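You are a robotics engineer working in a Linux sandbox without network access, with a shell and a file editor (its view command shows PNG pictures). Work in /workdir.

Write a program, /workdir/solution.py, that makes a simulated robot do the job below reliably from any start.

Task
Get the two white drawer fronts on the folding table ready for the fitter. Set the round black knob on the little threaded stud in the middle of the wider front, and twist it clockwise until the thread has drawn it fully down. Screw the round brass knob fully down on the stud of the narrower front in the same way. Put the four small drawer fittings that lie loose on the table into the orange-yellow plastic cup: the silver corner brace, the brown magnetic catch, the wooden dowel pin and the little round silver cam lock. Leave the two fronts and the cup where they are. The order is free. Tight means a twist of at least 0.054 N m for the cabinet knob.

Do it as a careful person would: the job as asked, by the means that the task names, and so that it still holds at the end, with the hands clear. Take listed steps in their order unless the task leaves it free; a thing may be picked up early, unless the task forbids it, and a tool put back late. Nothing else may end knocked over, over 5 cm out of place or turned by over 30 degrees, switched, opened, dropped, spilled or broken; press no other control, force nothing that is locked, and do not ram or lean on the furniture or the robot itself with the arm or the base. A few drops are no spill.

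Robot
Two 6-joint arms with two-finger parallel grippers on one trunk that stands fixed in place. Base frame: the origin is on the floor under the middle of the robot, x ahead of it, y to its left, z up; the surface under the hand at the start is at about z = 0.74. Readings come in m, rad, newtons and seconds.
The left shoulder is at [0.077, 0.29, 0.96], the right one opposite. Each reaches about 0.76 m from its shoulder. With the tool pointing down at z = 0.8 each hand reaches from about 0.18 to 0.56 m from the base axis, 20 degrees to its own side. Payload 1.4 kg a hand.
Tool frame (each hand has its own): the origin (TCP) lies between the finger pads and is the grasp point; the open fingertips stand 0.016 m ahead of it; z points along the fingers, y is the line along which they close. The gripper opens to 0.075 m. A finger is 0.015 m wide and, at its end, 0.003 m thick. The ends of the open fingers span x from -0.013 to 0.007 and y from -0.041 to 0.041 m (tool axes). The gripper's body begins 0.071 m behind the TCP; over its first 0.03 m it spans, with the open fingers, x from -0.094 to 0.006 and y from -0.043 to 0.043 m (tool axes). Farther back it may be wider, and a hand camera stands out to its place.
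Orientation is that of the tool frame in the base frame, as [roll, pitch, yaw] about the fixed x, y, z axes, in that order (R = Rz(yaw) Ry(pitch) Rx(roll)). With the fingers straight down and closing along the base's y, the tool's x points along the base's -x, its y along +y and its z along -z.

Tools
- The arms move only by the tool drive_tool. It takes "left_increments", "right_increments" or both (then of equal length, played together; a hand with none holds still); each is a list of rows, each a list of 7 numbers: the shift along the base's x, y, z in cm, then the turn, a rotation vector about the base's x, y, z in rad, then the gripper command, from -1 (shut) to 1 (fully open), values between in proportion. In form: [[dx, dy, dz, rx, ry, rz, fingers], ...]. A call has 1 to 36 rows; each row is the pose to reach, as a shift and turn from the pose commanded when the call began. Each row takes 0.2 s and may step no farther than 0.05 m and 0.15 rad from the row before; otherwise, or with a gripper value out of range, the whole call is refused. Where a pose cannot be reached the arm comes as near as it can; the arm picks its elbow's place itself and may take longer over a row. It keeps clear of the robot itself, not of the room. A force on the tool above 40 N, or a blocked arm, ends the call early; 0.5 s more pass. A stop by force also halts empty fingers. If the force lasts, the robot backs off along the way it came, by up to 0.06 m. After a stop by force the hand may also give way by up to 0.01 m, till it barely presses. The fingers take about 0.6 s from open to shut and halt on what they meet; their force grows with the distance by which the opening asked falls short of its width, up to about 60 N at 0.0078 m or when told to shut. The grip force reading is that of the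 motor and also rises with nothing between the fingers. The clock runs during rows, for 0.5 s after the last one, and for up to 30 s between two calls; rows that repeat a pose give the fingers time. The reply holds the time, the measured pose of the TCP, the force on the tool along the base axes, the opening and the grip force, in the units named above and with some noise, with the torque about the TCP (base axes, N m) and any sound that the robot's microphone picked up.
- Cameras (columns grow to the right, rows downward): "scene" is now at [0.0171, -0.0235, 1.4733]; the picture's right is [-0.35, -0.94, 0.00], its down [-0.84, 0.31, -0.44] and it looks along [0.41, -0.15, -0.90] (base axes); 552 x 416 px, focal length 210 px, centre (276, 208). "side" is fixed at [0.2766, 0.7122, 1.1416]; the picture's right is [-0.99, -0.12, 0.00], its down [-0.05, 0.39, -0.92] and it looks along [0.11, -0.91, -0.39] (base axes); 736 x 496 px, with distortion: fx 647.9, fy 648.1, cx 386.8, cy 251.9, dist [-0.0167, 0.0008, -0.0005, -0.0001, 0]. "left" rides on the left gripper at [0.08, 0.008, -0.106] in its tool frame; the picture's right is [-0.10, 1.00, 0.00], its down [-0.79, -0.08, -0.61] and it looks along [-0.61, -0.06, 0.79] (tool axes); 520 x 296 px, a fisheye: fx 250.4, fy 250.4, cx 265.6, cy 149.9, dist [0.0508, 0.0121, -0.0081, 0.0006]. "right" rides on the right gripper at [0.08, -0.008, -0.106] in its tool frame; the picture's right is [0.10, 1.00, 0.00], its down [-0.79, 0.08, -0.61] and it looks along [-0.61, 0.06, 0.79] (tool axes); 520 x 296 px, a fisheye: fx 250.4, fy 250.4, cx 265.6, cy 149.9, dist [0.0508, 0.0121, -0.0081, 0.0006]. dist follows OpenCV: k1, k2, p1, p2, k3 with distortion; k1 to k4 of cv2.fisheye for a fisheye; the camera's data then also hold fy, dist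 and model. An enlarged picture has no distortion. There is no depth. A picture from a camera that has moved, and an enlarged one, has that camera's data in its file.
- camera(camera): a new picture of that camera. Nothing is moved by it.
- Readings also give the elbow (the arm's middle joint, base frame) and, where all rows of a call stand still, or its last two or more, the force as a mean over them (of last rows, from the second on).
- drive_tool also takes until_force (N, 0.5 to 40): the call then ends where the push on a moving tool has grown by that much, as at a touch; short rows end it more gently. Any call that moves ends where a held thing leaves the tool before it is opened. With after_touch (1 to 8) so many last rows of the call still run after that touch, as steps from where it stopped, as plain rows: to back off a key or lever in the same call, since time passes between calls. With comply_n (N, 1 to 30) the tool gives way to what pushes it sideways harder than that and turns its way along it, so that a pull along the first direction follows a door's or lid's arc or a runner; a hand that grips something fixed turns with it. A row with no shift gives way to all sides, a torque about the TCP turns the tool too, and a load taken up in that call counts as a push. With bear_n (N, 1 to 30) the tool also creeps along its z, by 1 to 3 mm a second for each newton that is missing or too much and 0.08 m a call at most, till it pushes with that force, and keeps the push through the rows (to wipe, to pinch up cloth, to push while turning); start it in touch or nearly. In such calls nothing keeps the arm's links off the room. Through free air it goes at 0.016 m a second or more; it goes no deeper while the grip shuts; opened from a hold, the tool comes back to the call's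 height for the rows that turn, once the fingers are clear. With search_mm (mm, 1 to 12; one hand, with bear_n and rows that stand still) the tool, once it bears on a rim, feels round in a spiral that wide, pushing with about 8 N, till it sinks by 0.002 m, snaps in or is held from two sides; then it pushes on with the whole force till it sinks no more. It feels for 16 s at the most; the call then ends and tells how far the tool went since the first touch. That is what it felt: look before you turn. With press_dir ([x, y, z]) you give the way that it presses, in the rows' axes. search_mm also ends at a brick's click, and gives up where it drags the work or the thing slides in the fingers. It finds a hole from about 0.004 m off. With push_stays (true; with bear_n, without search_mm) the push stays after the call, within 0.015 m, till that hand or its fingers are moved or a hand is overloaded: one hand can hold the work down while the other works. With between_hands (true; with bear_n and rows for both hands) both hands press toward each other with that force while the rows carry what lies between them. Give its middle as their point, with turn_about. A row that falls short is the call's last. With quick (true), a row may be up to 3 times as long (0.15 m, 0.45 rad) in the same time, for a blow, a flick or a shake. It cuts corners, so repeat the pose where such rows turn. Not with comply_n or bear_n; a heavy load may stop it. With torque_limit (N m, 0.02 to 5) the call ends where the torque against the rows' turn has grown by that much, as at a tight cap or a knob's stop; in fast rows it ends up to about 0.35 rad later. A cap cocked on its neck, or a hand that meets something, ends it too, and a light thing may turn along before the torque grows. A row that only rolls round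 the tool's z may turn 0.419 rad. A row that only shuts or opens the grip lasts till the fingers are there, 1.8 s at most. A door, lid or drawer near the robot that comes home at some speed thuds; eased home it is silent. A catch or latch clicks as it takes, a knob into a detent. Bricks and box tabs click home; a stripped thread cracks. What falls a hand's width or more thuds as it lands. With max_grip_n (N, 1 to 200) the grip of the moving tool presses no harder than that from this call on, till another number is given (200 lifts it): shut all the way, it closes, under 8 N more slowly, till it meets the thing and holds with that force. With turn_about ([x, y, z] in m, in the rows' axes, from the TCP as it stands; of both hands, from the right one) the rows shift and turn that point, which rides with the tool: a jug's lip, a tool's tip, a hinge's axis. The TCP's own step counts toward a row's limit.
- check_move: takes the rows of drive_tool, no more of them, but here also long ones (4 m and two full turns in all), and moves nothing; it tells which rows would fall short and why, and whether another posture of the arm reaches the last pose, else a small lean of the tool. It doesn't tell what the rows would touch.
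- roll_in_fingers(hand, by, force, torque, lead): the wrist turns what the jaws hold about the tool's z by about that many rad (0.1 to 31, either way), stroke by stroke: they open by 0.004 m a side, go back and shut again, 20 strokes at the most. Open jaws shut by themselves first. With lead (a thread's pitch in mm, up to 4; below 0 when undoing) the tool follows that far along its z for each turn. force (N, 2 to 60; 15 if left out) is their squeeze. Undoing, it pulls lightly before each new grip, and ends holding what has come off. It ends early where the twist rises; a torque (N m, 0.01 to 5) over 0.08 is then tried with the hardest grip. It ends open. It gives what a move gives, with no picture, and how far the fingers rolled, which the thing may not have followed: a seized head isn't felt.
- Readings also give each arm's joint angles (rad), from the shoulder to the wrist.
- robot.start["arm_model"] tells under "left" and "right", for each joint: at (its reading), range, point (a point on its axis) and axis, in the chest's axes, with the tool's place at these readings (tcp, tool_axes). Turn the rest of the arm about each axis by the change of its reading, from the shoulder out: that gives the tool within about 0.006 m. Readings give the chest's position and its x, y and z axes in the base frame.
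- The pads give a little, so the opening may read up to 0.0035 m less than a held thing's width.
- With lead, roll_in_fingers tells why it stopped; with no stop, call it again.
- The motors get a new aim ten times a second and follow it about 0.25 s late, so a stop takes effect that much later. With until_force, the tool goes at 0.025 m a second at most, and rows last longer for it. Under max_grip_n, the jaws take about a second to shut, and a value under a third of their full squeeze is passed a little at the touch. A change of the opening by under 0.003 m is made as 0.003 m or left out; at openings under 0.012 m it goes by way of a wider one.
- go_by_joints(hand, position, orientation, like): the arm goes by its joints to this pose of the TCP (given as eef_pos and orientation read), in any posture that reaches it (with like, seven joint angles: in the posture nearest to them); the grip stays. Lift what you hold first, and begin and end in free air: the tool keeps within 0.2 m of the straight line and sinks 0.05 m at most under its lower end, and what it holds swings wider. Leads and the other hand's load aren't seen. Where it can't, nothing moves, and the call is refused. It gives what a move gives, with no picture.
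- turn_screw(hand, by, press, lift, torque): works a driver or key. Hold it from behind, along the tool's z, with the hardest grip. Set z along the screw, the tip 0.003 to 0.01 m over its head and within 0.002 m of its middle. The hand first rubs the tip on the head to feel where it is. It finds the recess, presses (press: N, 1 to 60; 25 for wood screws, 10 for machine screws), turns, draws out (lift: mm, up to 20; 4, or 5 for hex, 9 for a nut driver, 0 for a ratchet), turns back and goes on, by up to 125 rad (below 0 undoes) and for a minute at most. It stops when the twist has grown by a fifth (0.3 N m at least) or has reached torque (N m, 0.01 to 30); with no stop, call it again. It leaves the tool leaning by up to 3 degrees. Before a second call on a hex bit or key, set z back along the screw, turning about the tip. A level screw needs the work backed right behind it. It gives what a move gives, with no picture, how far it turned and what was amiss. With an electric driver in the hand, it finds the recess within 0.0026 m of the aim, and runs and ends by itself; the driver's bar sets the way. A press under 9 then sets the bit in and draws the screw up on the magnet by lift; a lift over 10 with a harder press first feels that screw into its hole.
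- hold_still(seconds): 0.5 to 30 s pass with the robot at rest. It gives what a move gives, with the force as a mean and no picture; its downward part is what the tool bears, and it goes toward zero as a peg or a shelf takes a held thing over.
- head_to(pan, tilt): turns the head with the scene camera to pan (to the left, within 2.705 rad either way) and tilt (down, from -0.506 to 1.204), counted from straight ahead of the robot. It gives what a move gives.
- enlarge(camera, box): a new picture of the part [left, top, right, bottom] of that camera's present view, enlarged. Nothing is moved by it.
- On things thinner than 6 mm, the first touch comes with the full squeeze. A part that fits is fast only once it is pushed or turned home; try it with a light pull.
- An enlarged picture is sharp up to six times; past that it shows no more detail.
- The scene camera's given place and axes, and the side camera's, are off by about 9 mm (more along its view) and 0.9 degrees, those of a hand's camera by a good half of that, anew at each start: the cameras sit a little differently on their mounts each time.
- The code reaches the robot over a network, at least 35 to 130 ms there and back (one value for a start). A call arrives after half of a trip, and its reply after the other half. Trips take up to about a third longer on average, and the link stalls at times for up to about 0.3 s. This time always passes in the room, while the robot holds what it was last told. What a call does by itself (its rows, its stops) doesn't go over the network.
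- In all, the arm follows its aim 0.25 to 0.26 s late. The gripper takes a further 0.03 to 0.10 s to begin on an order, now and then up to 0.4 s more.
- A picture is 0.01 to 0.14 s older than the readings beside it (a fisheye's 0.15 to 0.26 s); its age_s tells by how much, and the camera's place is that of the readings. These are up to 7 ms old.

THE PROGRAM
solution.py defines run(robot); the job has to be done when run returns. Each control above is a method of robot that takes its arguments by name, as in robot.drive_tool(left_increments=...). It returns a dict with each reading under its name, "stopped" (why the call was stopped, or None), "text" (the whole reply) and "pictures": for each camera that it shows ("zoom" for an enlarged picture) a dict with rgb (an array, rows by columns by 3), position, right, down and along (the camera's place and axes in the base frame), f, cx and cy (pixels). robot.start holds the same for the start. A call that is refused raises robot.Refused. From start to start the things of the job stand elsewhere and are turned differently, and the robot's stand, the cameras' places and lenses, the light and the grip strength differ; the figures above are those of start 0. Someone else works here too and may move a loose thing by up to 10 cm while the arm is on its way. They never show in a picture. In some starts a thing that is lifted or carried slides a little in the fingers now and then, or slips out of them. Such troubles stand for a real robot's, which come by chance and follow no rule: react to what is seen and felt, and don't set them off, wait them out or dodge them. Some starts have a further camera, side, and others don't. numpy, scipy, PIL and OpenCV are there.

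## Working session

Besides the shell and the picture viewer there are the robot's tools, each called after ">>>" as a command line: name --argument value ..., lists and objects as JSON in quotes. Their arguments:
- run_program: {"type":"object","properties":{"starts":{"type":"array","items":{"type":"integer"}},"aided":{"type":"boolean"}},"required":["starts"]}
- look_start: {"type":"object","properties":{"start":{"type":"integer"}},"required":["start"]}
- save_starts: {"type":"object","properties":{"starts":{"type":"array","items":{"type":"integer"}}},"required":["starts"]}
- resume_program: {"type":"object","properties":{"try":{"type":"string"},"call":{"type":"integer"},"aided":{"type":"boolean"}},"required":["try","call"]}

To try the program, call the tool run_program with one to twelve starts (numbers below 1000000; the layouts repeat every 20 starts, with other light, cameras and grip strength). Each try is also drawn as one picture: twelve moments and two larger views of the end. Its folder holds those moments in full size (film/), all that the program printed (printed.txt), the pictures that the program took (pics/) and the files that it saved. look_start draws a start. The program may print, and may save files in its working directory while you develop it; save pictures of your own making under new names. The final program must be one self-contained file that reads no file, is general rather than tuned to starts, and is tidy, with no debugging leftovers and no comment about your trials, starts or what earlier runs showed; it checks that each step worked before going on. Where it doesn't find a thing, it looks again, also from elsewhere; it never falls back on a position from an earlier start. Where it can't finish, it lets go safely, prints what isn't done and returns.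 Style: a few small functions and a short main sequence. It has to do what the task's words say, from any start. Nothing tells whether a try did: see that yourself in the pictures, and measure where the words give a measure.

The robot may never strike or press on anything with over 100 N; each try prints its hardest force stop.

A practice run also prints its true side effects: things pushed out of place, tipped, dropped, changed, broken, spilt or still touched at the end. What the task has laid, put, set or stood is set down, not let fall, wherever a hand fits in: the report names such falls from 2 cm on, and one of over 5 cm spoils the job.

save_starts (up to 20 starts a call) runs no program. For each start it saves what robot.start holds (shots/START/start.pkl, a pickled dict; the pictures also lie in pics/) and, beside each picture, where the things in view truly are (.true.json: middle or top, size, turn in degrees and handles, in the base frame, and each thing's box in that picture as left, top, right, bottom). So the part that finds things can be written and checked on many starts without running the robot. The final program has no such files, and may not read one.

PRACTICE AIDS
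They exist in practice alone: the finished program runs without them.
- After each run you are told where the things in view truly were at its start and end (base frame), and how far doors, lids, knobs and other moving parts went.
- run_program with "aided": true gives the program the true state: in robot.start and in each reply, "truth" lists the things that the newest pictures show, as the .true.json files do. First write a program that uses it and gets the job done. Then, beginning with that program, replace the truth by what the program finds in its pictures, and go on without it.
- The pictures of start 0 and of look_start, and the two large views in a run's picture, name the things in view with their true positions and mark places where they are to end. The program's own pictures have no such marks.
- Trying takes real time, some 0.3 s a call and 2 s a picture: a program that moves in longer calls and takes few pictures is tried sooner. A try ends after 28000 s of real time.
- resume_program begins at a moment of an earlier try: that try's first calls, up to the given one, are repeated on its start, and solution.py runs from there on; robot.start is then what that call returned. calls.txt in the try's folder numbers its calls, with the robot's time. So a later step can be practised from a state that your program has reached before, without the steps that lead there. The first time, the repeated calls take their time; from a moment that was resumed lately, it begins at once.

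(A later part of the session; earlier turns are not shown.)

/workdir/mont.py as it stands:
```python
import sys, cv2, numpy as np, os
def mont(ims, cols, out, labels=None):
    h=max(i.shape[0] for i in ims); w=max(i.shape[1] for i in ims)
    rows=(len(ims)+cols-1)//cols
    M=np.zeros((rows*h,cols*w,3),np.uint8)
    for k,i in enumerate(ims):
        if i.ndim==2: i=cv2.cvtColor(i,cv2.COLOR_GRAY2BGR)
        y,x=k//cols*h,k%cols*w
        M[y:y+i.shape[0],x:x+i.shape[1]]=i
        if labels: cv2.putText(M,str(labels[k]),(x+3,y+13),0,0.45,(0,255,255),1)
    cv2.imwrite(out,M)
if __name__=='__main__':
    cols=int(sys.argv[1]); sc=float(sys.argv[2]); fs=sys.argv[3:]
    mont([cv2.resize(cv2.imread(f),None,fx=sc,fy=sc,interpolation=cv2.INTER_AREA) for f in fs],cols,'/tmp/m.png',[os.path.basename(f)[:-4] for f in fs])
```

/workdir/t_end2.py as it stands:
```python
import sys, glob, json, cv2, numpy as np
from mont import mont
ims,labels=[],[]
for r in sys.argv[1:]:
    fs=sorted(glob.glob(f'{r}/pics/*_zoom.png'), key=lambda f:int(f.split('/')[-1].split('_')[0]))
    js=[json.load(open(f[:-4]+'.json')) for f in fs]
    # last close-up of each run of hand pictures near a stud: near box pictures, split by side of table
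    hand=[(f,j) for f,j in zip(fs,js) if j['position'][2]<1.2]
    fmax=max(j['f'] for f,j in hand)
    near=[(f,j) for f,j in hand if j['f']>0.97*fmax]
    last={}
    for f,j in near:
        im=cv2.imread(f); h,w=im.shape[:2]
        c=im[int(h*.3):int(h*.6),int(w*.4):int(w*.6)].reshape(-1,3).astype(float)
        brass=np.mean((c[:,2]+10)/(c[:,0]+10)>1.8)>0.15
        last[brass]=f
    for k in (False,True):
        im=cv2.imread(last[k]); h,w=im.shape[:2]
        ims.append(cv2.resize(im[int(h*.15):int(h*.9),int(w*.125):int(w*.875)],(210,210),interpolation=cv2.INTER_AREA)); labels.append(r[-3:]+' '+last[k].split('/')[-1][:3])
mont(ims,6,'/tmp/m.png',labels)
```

>>> run_program --starts '[580,581,582,583,584,585,586,587,588,589,590,591]'

```text
start 580: the program ran to its end; ended at 915 s after 476 calls; force stops 0; side effects: none; picture: runs/050_start580/film.png
truly, at the start (base frame, m): deep drawer front middle [0.41, -0.16, 0.749], turned 90.0 degrees; small drawer front middle [0.4, 0.14, 0.749], turned 90.0 degrees; corner brace middle [0.54, -0.2, 0.746], turned 0.0 degrees; parts cup middle [0.56, -0.01, 0.77], turned 0.0 degrees; magnetic catch middle [0.54, -0.13, 0.746], turned 0.0 degrees; dowel pin middle [0.53, 0.11, 0.745], turned 0.0 degrees; cam lock middle [0.53, 0.18, 0.746], turned 0.0 degrees; cabinet knob middle [0.27, 0.08, 0.754], turned 0.0 degrees; cabinet knob middle [0.27, -0.1, 0.754], turned 0.0 degrees; sash brush middle [0.491, -0.7, 0.748], turned 0.0 degrees; claw hammer middle [0.62, -0.416, 0.754], turned 12.0 degrees
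truly, at the end (base frame, m): deep drawer front middle [0.41, -0.157, 0.749], turned 87.0 degrees; small drawer front middle [0.402, 0.15, 0.749], turned 88.0 degrees; corner brace middle [0.579, -0.003, 0.763], turned 52.0 degrees; parts cup middle [0.561, -0.01, 0.77], turned 0.0 degrees; magnetic catch middle [0.565, 0.008, 0.75], turned -20.0 degrees; dowel pin middle [0.546, -0.018, 0.749], turned -4.0 degrees; cam lock middle [0.559, -0.039, 0.751], turned 36.0 degrees; cabinet knob middle [0.402, 0.15, 0.774], turned 120.0 degrees; cabinet knob middle [0.41, -0.157, 0.774], turned 79.0 degrees; sash brush middle [0.491, -0.7, 0.748], turned 0.0 degrees
truly, parts that move: heat pump remote power button slides from 0 (shut) to 3 (open) mm: -0 at the start, -0 to -0 on the way, -0 at the end; left nail slides from 0 (shut) to 26 (open) mm: 0 at the start, 0 to 0 on the way, 0 at the end
cam lock: the cam lock is not where it was
Done.

start 581: the program ran to its end; ended at 985 s after 512 calls; force stops 0; side effects: none; picture: runs/050_start581/film.png
truly, at the start (base frame, m): deep drawer front middle [0.46, -0.11, 0.749], turned 90.0 degrees; small drawer front middle [0.45, 0.19, 0.749], turned 90.0 degrees; corner brace middle [0.59, -0.15, 0.746], turned 0.0 degrees; parts cup middle [0.61, 0.04, 0.77], turned 0.0 degrees; magnetic catch middle [0.59, -0.08, 0.746], turned 0.0 degrees; dowel pin middle [0.58, 0.16, 0.745], turned 0.0 degrees; cam lock middle [0.58, 0.23, 0.746], turned 0.0 degrees; cabinet knob middle [0.32, 0.13, 0.754], turned 0.0 degrees; cabinet knob middle [0.32, -0.05, 0.754], turned 0.0 degrees; sash brush middle [0.541, -0.65, 0.748], turned 0.0 degrees
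truly, at the end (base frame, m): deep drawer front middle [0.461, -0.108, 0.749], turned 87.0 degrees; small drawer front middle [0.457, 0.193, 0.749], turned 86.0 degrees; corner brace middle [0.62, 0.057, 0.766], turned 10.0 degrees; parts cup middle [0.61, 0.04, 0.77], turned 0.0 degrees; magnetic catch middle [0.613, 0.053, 0.752], turned 45.0 degrees; dowel pin middle [0.616, 0.017, 0.749], turned 8.0 degrees; cam lock middle [0.638, 0.031, 0.752], turned 78.0 degrees; cabinet knob middle [0.457, 0.193, 0.774], turned 111.0 degrees; sash brush middle [0.541, -0.65, 0.748], turned 0.0 degrees
truly, parts that move: left nail slides from 0 (shut) to 26 (open) mm: 0 at the start, 0 to 0 on the way, 0 at the end; heat pump remote power button slides from 0 (shut) to 3 (open) mm: -0 at the start, -0 to -0 on the way, -0 at the end; heat pump remote warmer button slides from 0 (shut) to 3 (open) mm: -0 at the start, -0 to -0 on the way, -0 at the end
black knob: the hand has touched nothing
Done.

start 582: the program ran to its end; ended at 916 s after 460 calls; force stops 0; side effects: none; picture: runs/050_start582/film.png
truly, at the start (base frame, m): deep drawer front middle [0.41, -0.16, 0.749], turned 90.0 degrees; small drawer front middle [0.4, 0.14, 0.749], turned 90.0 degrees; corner brace middle [0.54, -0.2, 0.746], turned 0.0 degrees; parts cup middle [0.56, -0.01, 0.77], turned 0.0 degrees; magnetic catch middle [0.54, -0.13, 0.746], turned 0.0 degrees; dowel pin middle [0.53, 0.11, 0.745], turned 0.0 degrees; cam lock middle [0.53, 0.18, 0.746], turned 0.0 degrees; cabinet knob middle [0.27, -0.1, 0.754], turned 0.0 degrees; cabinet knob middle [0.27, 0.08, 0.754], turned 0.0 degrees
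truly, at the end (base frame, m): deep drawer front middle [0.409, -0.154, 0.749], turned 89.0 degrees; small drawer front middle [0.404, 0.147, 0.749], turned 87.0 degrees; corner brace middle [0.573, 0.019, 0.761], turned -9.0 degrees; parts cup middle [0.563, -0.009, 0.77], turned 0.0 degrees; magnetic catch middle [0.572, -0.005, 0.757], turned 38.0 degrees; dowel pin middle [0.568, -0.021, 0.749], turned -25.0 degrees; cam lock middle [0.589, -0.029, 0.759], turned 4.0 degrees; cabinet knob middle [0.409, -0.154, 0.774], turned 80.0 degrees; cabinet knob middle [0.404, 0.147, 0.774], turned 124.0 degrees; sash brush middle [0.491, -0.7, 0.748], turned 0.0 degrees; claw hammer middle [0.62, -0.416, 0.754], turned 12.0 degrees
truly, parts that move: left nail slides from 0 (shut) to 26 (open) mm: 0 at the start, 0 to 0 on the way, 0 at the end; heat pump remote power button slides from 0 (shut) to 3 (open) mm: -0 at the start, -0 to -0 on the way, -0 at the end; heat pump remote warmer button slides from 0 (shut) to 3 (open) mm: -0 at the start, -0 to -0 on the way, -0 at the end; heat pump remote cooler button slides from 0 (shut) to 3 (open) mm: -0 at the start, -0 to -0 on the way, -0 at the end
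cam lock: the cam lock is not where it was
Done.

start 583: the program ran to its end; ended at 789 s after 411 calls; force stops 0; side effects: none; picture: runs/050_start583/film.png
truly, at the start (base frame, m): deep drawer front middle [0.41, -0.16, 0.749], turned 90.0 degrees; small drawer front middle [0.4, 0.14, 0.749], turned 90.0 degrees; corner brace middle [0.54, -0.2, 0.746], turned 0.0 degrees; parts cup middle [0.56, -0.01, 0.77], turned 0.0 degrees; magnetic catch middle [0.54, -0.13, 0.746], turned 0.0 degrees; dowel pin middle [0.53, 0.11, 0.745], turned 0.0 degrees; cam lock middle [0.53, 0.18, 0.746], turned 0.0 degrees; cabinet knob middle [0.27, -0.1, 0.754], turned 0.0 degrees; cabinet knob middle [0.27, 0.08, 0.754], turned 0.0 degrees
truly, at the end (base frame, m): deep drawer front middle [0.41, -0.155, 0.749], turned 88.0 degrees; small drawer front middle [0.399, 0.144, 0.749], turned 84.0 degrees; corner brace middle [0.571, 0.004, 0.766], turned 24.0 degrees; parts cup middle [0.561, -0.01, 0.77], turned 0.0 degrees; magnetic catch middle [0.554, 0.002, 0.752], turned 5.0 degrees; dowel pin middle [0.565, -0.028, 0.749], turned -34.0 degrees; cam lock middle [0.582, -0.02, 0.752], turned -36.0 degrees; cabinet knob middle [0.41, -0.155, 0.774], turned 79.0 degrees; cabinet knob middle [0.399, 0.144, 0.774], turned 116.0 degrees; sash brush middle [0.491, -0.7, 0.748], turned 0.0 degrees; claw hammer middle [0.62, -0.416, 0.754], turned 12.0 degrees
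truly, parts that move: left nail slides from 0 (shut) to 26 (open) mm: 0 at the start, 0 to 0 on the way, 0 at the end; heat pump remote power button slides from 0 (shut) to 3 (open) mm: -0 at the start, -0 to -0 on the way, -0 at the end; heat pump remote warmer button slides from 0 (shut) to 3 (open) mm: -0 at the start, -0 to -0 on the way, -0 at the end; heat pump remote cooler button slides from 0 (shut) to 3 (open) mm: -0 at the start, -0 to -0 on the way, -0 at the end
Done.

start 584: the program ran to its end; ended at 817 s after 406 calls; force stops 0; side effects: cam lock was let fall 3 cm into its place; picture: runs/050_start584/film.png
truly, at the start (base frame, m): deep drawer front middle [0.46, -0.26, 0.749], turned 90.0 degrees; small drawer front middle [0.45, 0.04, 0.749], turned 90.0 degrees; corner brace middle [0.59, -0.3, 0.746], turned 0.0 degrees; parts cup middle [0.61, -0.11, 0.77], turned 0.0 degrees; magnetic catch middle [0.59, -0.23, 0.746], turned 0.0 degrees; dowel pin middle [0.58, 0.01, 0.745], turned 0.0 degrees; cam lock middle [0.58, 0.08, 0.746], turned 0.0 degrees; cabinet knob middle [0.32, -0.2, 0.754], turned 0.0 degrees; cabinet knob middle [0.32, -0.02, 0.754], turned 0.0 degrees
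truly, at the end (base frame, m): deep drawer front middle [0.458, -0.258, 0.749], turned 87.0 degrees; small drawer front middle [0.45, 0.046, 0.749], turned 87.0 degrees; corner brace middle [0.625, -0.119, 0.756], turned 16.0 degrees; parts cup middle [0.611, -0.111, 0.77], turned 0.0 degrees; magnetic catch middle [0.611, -0.1, 0.752], turned 25.0 degrees; dowel pin middle [0.611, -0.113, 0.749], turned 25.0 degrees; cam lock middle [0.626, -0.137, 0.751], turned -180.0 degrees; cabinet knob middle [0.458, -0.258, 0.774], turned 85.0 degrees
truly, parts that move: middle nail slides from 0 (shut) to 26 (open) mm: 0 at the start, 0 to 0 on the way, 0 at the end; heat pump remote power button slides from 0 (shut) to 3 (open) mm: -0 at the start, -0 to -0 on the way, -0 at the end; heat pump remote warmer button slides from 0 (shut) to 3 (open) mm: -0 at the start, -0 to -0 on the way, -0 at the end; heat pump remote cooler button slides from 0 (shut) to 3 (open) mm: -0 at the start, -0 to -0 on the way, -0 at the end
Done.

start 585: the program ran to its end; ended at 824 s after 421 calls; force stops 0; side effects: none; picture: runs/050_start585/film.png
truly, at the start (base frame, m): deep drawer front middle [0.41, -0.16, 0.749], turned 90.0 degrees; small drawer front middle [0.4, 0.14, 0.749], turned 90.0 degrees; corner brace middle [0.54, -0.2, 0.746], turned 0.0 degrees; parts cup middle [0.56, -0.01, 0.77], turned 0.0 degrees; magnetic catch middle [0.54, -0.13, 0.746], turned 0.0 degrees; dowel pin middle [0.53, 0.11, 0.745], turned 0.0 degrees; cam lock middle [0.53, 0.18, 0.746], turned 0.0 degrees; cabinet knob middle [0.27, 0.08, 0.754], turned 0.0 degrees; cabinet knob middle [0.27, -0.1, 0.754], turned 0.0 degrees
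truly, at the end (base frame, m): deep drawer front middle [0.409, -0.159, 0.749], turned 88.0 degrees; small drawer front middle [0.4, 0.144, 0.749], turned 88.0 degrees; corner brace middle [0.573, 0.006, 0.768], turned 34.0 degrees; parts cup middle [0.56, -0.01, 0.77], turned 0.0 degrees; magnetic catch middle [0.572, 0.001, 0.757], turned 32.0 degrees; dowel pin middle [0.568, -0.018, 0.749], turned -30.0 degrees; cam lock middle [0.582, -0.022, 0.76], turned -15.0 degrees; cabinet knob middle [0.409, -0.159, 0.774], turned 80.0 degrees; cabinet knob middle [0.4, 0.144, 0.774], turned 122.0 degrees; sash brush middle [0.491, -0.7, 0.748], turned 0.0 degrees
truly, parts that move: heat pump remote power button slides from 0 (shut) to 3 (open) mm: -0 at the start, -0 to -0 on the way, -0 at the end; left nail slides from 0 (shut) to 26 (open) mm: 0 at the start, 0 to 0 on the way, 0 at the end
Done.

start 586: the program ran to its end; ended at 828 s after 427 calls; force stops 0; side effects: none; picture: runs/050_start586/film.png
truly, at the start (base frame, m): deep drawer front middle [0.41, -0.16, 0.749], turned 90.0 degrees; small drawer front middle [0.4, 0.14, 0.749], turned 90.0 degrees; corner brace middle [0.54, -0.2, 0.746], turned 0.0 degrees; parts cup middle [0.56, -0.01, 0.77], turned 0.0 degrees; magnetic catch middle [0.54, -0.13, 0.746], turned 0.0 degrees; dowel pin middle [0.53, 0.11, 0.745], turned 0.0 degrees; cam lock middle [0.53, 0.18, 0.746], turned 0.0 degrees; cabinet knob middle [0.27, -0.1, 0.754], turned 0.0 degrees; cabinet knob middle [0.27, 0.08, 0.754], turned 0.0 degrees
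truly, at the end (base frame, m): deep drawer front middle [0.411, -0.15, 0.749], turned 88.0 degrees; small drawer front middle [0.402, 0.145, 0.749], turned 88.0 degrees; corner brace middle [0.577, -0.007, 0.758], turned 51.0 degrees; parts cup middle [0.561, -0.01, 0.77], turned 0.0 degrees; magnetic catch middle [0.555, 0.01, 0.752], turned 10.0 degrees; dowel pin middle [0.553, -0.032, 0.749], turned -32.0 degrees; cam lock middle [0.591, -0.01, 0.751], turned 164.0 degrees; cabinet knob middle [0.411, -0.15, 0.774], turned 81.0 degrees; cabinet knob middle [0.402, 0.145, 0.774], turned 122.0 degrees; sash brush middle [0.491, -0.7, 0.748], turned 0.0 degrees; claw hammer middle [0.62, -0.416, 0.754], turned 12.0 degrees
truly, parts that move: left nail slides from 0 (shut) to 26 (open) mm: 0 at the start, 0 to 0 on the way, 0 at the end; heat pump remote power button slides from 0 (shut) to 3 (open) mm: -0 at the start, -0 to -0 on the way, -0 at the end; heat pump remote warmer button slides from 0 (shut) to 3 (open) mm: -0 at the start, -0 to -0 on the way, -0 at the end; heat pump remote cooler button slides from 0 (shut) to 3 (open) mm: -0 at the start, -0 to -0 on the way, -0 at the end
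Done.

start 587: the program ran to its end; ended at 843 s after 436 calls; force stops 0; side effects: none; picture: runs/050_start587/film.png
truly, at the start (base frame, m): deep drawer front middle [0.41, -0.26, 0.749], turned 90.0 degrees; small drawer front middle [0.4, 0.04, 0.749], turned 90.0 degrees; corner brace middle [0.54, -0.3, 0.746], turned 0.0 degrees; parts cup middle [0.56, -0.11, 0.77], turned 0.0 degrees; magnetic catch middle [0.54, -0.23, 0.746], turned 0.0 degrees; dowel pin middle [0.53, 0.01, 0.745], turned 0.0 degrees; cam lock middle [0.53, 0.08, 0.746], turned 0.0 degrees; cabinet knob middle [0.27, -0.02, 0.754], turned 0.0 degrees; cabinet knob middle [0.27, -0.2, 0.754], turned 0.0 degrees
truly, at the end (base frame, m): deep drawer front middle [0.411, -0.257, 0.749], turned 87.0 degrees; small drawer front middle [0.404, 0.04, 0.749], turned 87.0 degrees; corner brace middle [0.565, -0.115, 0.759], turned 28.0 degrees; parts cup middle [0.56, -0.11, 0.77], turned 0.0 degrees; magnetic catch middle [0.555, -0.09, 0.752], turned 18.0 degrees; dowel pin middle [0.564, -0.118, 0.748], turned 21.0 degrees; cam lock middle [0.581, -0.126, 0.75], turned 0.0 degrees; cabinet knob middle [0.411, -0.257, 0.774], turned 64.0 degrees; claw hammer middle [0.62, -0.516, 0.754], turned 12.0 degrees
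truly, parts that move: heat pump remote power button slides from 0 (shut) to 3 (open) mm: -0 at the start, -0 to -0 on the way, -0 at the end; heat pump remote warmer button slides from 0 (shut) to 3 (open) mm: -0 at the start, -0 to -0 on the way, -0 at the end; heat pump remote cooler button slides from 0 (shut) to 3 (open) mm: -0 at the start, -0 to -0 on the way, -0 at the end
Done.

start 588: the program ran to its end; ended at 794 s after 401 calls; force stops 0; side effects: none; picture: runs/050_start588/film.png
truly, at the start (base frame, m): deep drawer front middle [0.41, -0.16, 0.749], turned 90.0 degrees; small drawer front middle [0.4, 0.14, 0.749], turned 90.0 degrees; corner brace middle [0.54, -0.2, 0.746], turned 0.0 degrees; parts cup middle [0.56, -0.01, 0.77], turned 0.0 degrees; magnetic catch middle [0.54, -0.13, 0.746], turned 0.0 degrees; dowel pin middle [0.53, 0.11, 0.745], turned 0.0 degrees; cam lock middle [0.53, 0.18, 0.746], turned 0.0 degrees; cabinet knob middle [0.27, 0.08, 0.754], turned 0.0 degrees; cabinet knob middle [0.27, -0.1, 0.754], turned 0.0 degrees
truly, at the end (base frame, m): deep drawer front middle [0.409, -0.159, 0.749], turned 88.0 degrees; small drawer front middle [0.394, 0.143, 0.749], turned 87.0 degrees; corner brace middle [0.575, 0.007, 0.769], turned 27.0 degrees; parts cup middle [0.565, -0.007, 0.77], turned 0.0 degrees; magnetic catch middle [0.576, 0.005, 0.757], turned 26.0 degrees; dowel pin middle [0.571, -0.012, 0.749], turned -32.0 degrees; cam lock middle [0.585, -0.021, 0.76], turned -18.0 degrees; cabinet knob middle [0.409, -0.159, 0.774], turned 79.0 degrees; cabinet knob middle [0.394, 0.143, 0.774], turned 121.0 degrees; sash brush middle [0.491, -0.7, 0.748], turned 0.0 degrees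; claw hammer middle [0.62, -0.416, 0.754], turned 12.0 degrees
truly, parts that move: heat pump remote power button slides from 0 (shut) to 3 (open) mm: -0 at the start, -0 to -0 on the way, -0 at the end; heat pump remote warmer button slides from 0 (shut) to 3 (open) mm: -0 at the start, -0 to -0 on the way, -0 at the end; heat pump remote cooler button slides from 0 (shut) to 3 (open) mm: -0 at the start, -0 to -0 on the way, -0 at the end; left nail slides from 0 (shut) to 26 (open) mm: 0 at the start, 0 to 0 on the way, 0 at the end
Done.

start 589: the program ran to its end; ended at 1581 s after 732 calls; force stops 0; side effects: none; picture: runs/050_start589/film.png
truly, at the start (base frame, m): deep drawer front middle [0.41, -0.16, 0.749], turned 90.0 degrees; small drawer front middle [0.4, 0.14, 0.749], turned 90.0 degrees; corner brace middle [0.54, -0.2, 0.746], turned 0.0 degrees; parts cup middle [0.56, -0.01, 0.77], turned 0.0 degrees; magnetic catch middle [0.54, -0.13, 0.746], turned 0.0 degrees; dowel pin middle [0.53, 0.11, 0.745], turned 0.0 degrees; cam lock middle [0.53, 0.18, 0.746], turned 0.0 degrees; cabinet knob middle [0.27, -0.1, 0.754], turned 0.0 degrees; cabinet knob middle [0.27, 0.08, 0.754], turned 0.0 degrees
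truly, at the end (base frame, m): deep drawer front middle [0.407, -0.159, 0.749], turned 85.0 degrees; small drawer front middle [0.407, 0.141, 0.749], turned 85.0 degrees; corner brace middle [0.554, 0.009, 0.753], turned 60.0 degrees; parts cup middle [0.564, -0.007, 0.77], turned -1.0 degrees; magnetic catch middle [0.579, -0.001, 0.756], turned 45.0 degrees; dowel pin middle [0.57, -0.018, 0.748], turned -39.0 degrees; cam lock middle [0.583, -0.027, 0.759], turned -15.0 degrees; cabinet knob middle [0.407, -0.159, 0.774], turned 77.0 degrees; sash brush middle [0.491, -0.7, 0.748], turned 0.0 degrees; cabinet knob middle [0.407, 0.141, 0.774], turned 118.0 degrees; claw hammer middle [0.62, -0.416, 0.754], turned 12.0 degrees
truly, parts that move: heat pump remote power button slides from 0 (shut) to 3 (open) mm: -0 at the start, -0 to -0 on the way, -0 at the end; left nail slides from 0 (shut) to 26 (open) mm: 0 at the start, 0 to 0 on the way, 0 at the end
brace: the hand does not get to its place
brace: it is not where it was
brace: the hand does not get to its place
brace: the fingertips do not get down beside it
brace: the brace is not where it was
brace: it is not in the fingers
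Not done: brace.

start 590: the program ran to its end; ended at 828 s after 441 calls; force stops 0; side effects: none; picture: runs/050_start590/film.png
truly, at the start (base frame, m): deep drawer front middle [0.41, -0.21, 0.749], turned 90.0 degrees; small drawer front middle [0.4, 0.09, 0.749], turned 90.0 degrees; corner brace middle [0.54, -0.25, 0.746], turned 0.0 degrees; parts cup middle [0.56, -0.06, 0.77], turned 0.0 degrees; magnetic catch middle [0.54, -0.18, 0.746], turned 0.0 degrees; dowel pin middle [0.53, 0.06, 0.745], turned 0.0 degrees; cam lock middle [0.53, 0.13, 0.746], turned 0.0 degrees; cabinet knob middle [0.27, 0.03, 0.754], turned 0.0 degrees; cabinet knob middle [0.27, -0.15, 0.754], turned 0.0 degrees
truly, at the end (base frame, m): deep drawer front middle [0.409, -0.209, 0.749], turned 88.0 degrees; small drawer front middle [0.398, 0.094, 0.749], turned 87.0 degrees; corner brace middle [0.55, -0.045, 0.75], turned 62.0 degrees; parts cup middle [0.56, -0.06, 0.77], turned 0.0 degrees; magnetic catch middle [0.552, -0.075, 0.755], turned 7.0 degrees; dowel pin middle [0.577, -0.06, 0.748], turned -35.0 degrees; cam lock middle [0.565, -0.09, 0.75], turned -79.0 degrees; cabinet knob middle [0.409, -0.209, 0.774], turned 82.0 degrees; claw hammer middle [0.62, -0.466, 0.754], turned 12.0 degrees; sash brush middle [0.491, -0.75, 0.748], turned 0.0 degrees
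truly, parts that move: left nail slides from 0 (shut) to 26 (open) mm: 0 at the start, 0 to 0 on the way, 0 at the end; middle nail slides from 0 (shut) to 26 (open) mm: 0 at the start, 0 to 0 on the way, 0 at the end; heat pump remote power button slides from 0 (shut) to 3 (open) mm: -0 at the start, -0 to -0 on the way, -0 at the end; heat pump remote warmer button slides from 0 (shut) to 3 (open) mm: -0 at the start, -0 to -0 on the way, -0 at the end; right nail slides from 0 (shut) to 26 (open) mm: 0 at the start, 0 to 0 on the way, 0 at the end
Done.

start 591: the program ran to its end; ended at 1262 s after 662 calls; force stops 0; side effects: none; picture: runs/050_start591/film.png
truly, at the start (base frame, m): deep drawer front middle [0.51, -0.11, 0.749], turned 90.0 degrees; small drawer front middle [0.5, 0.19, 0.749], turned 90.0 degrees; corner brace middle [0.64, -0.15, 0.746], turned 0.0 degrees; parts cup middle [0.66, 0.04, 0.77], turned 0.0 degrees; magnetic catch middle [0.64, -0.08, 0.746], turned 0.0 degrees; dowel pin middle [0.63, 0.16, 0.745], turned 0.0 degrees; cam lock middle [0.63, 0.23, 0.746], turned 0.0 degrees; cabinet knob middle [0.37, 0.13, 0.754], turned 0.0 degrees; cabinet knob middle [0.37, -0.05, 0.754], turned 0.0 degrees
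truly, at the end (base frame, m): deep drawer front middle [0.509, -0.11, 0.749], turned 87.0 degrees; small drawer front middle [0.501, 0.199, 0.749], turned 87.0 degrees; corner brace middle [0.673, 0.052, 0.75], turned 22.0 degrees; parts cup middle [0.662, 0.041, 0.77], turned -1.0 degrees; magnetic catch middle [0.671, 0.053, 0.769], turned 30.0 degrees; dowel pin middle [0.67, 0.024, 0.749], turned -9.0 degrees; cam lock middle [0.691, 0.036, 0.752], turned 2.0 degrees; cabinet knob middle [0.501, 0.199, 0.774], turned 115.0 degrees
truly, parts that move: middle nail slides from 0 (shut) to 26 (open) mm: 0 at the start, 0 to 0 on the way, 0 at the end; heat pump remote power button slides from 0 (shut) to 3 (open) mm: -0 at the start, -0 to -0 on the way, -0 at the end; heat pump remote warmer button slides from 0 (shut) to 3 (open) mm: -0 at the start, -0 to -0 on the way, -0 at the end; heat pump remote cooler button slides from 0 (shut) to 3 (open) mm: -0 at the start, -0 to -0 on the way, -0 at the end; left nail slides from 0 (shut) to 26 (open) mm: 0 at the start, 0 to 0 on the way, 0 at the end
catch: stopped in row 6 (right hand): the held thing left the tool; the commanded pose is now the measured one
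catch: stopped in row 5 (right hand): the held thing left the tool; the commanded pose is now the measured one
Done.
```

```bash
cd /workdir && cmp solution.py /tmp/final_d.py && ls runs | tail -15 && ls runs/050_start589* && cat runs/050_start589*/printed.txt && python3 t_end2.py runs/050_start5*
```

```text
047_start552
048_start552
049_start552
050_start580
050_start581
050_start582
050_start583
050_start584
050_start585
050_start586
050_start587
050_start588
050_start589
050_start590
050_start591
calls.txt
film
film.png
pics
printed.txt
solution.py
brace: the hand does not get to its place
brace: it is not where it was
brace: the hand does not get to its place
brace: the fingertips do not get down beside it
brace: the brace is not where it was
brace: it is not in the fingers
Not done: brace.
```

```bash
cd /workdir && ls src && cat mk.sh && wc -l src/*.py
```

```text
a_core.py
b_arm.py
c_see.py
d_plan.py
dev_430.py
dev_data.py
dev_drop.py
dev_drop2.py
dev_ends.py
dev_knob.py
dev_knob2.py
dev_log.py
dev_near.py
dev_peek.py
dev_resume.py
dev_rise.py
dev_roll.py
dev_settle.py
dev_skew.py
e_job.py
#!/bin/bash
# mk.sh [final | extra.py]
cd /workdir/src
if [ "$1" = final ]; then cat a_core.py b_arm.py c_see.py d_plan.py e_job.py | grep -v '#dev$' > ../solution.py
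else cat a_core.py b_arm.py c_see.py d_plan.py dev_log.py e_job.py $1 > ../solution.py; fi
python3 -m py_compile ../solution.py && wc -l ../solution.py
  247 src/a_core.py
  256 src/b_arm.py
  284 src/c_see.py
  228 src/d_plan.py
    9 src/dev_430.py
   33 src/dev_data.py
   28 src/dev_drop.py
   13 src/dev_drop2.py
   11 src/dev_ends.py
   32 src/dev_knob.py
   25 src/dev_knob2.py
   31 src/dev_log.py
   10 src/dev_near.py
   13 src/dev_peek.py
   10 src/dev_resume.py
   16 src/dev_rise.py
   16 src/dev_roll.py
   18 src/dev_settle.py
   30 src/dev_skew.py
  491 src/e_job.py
 1801 total
```

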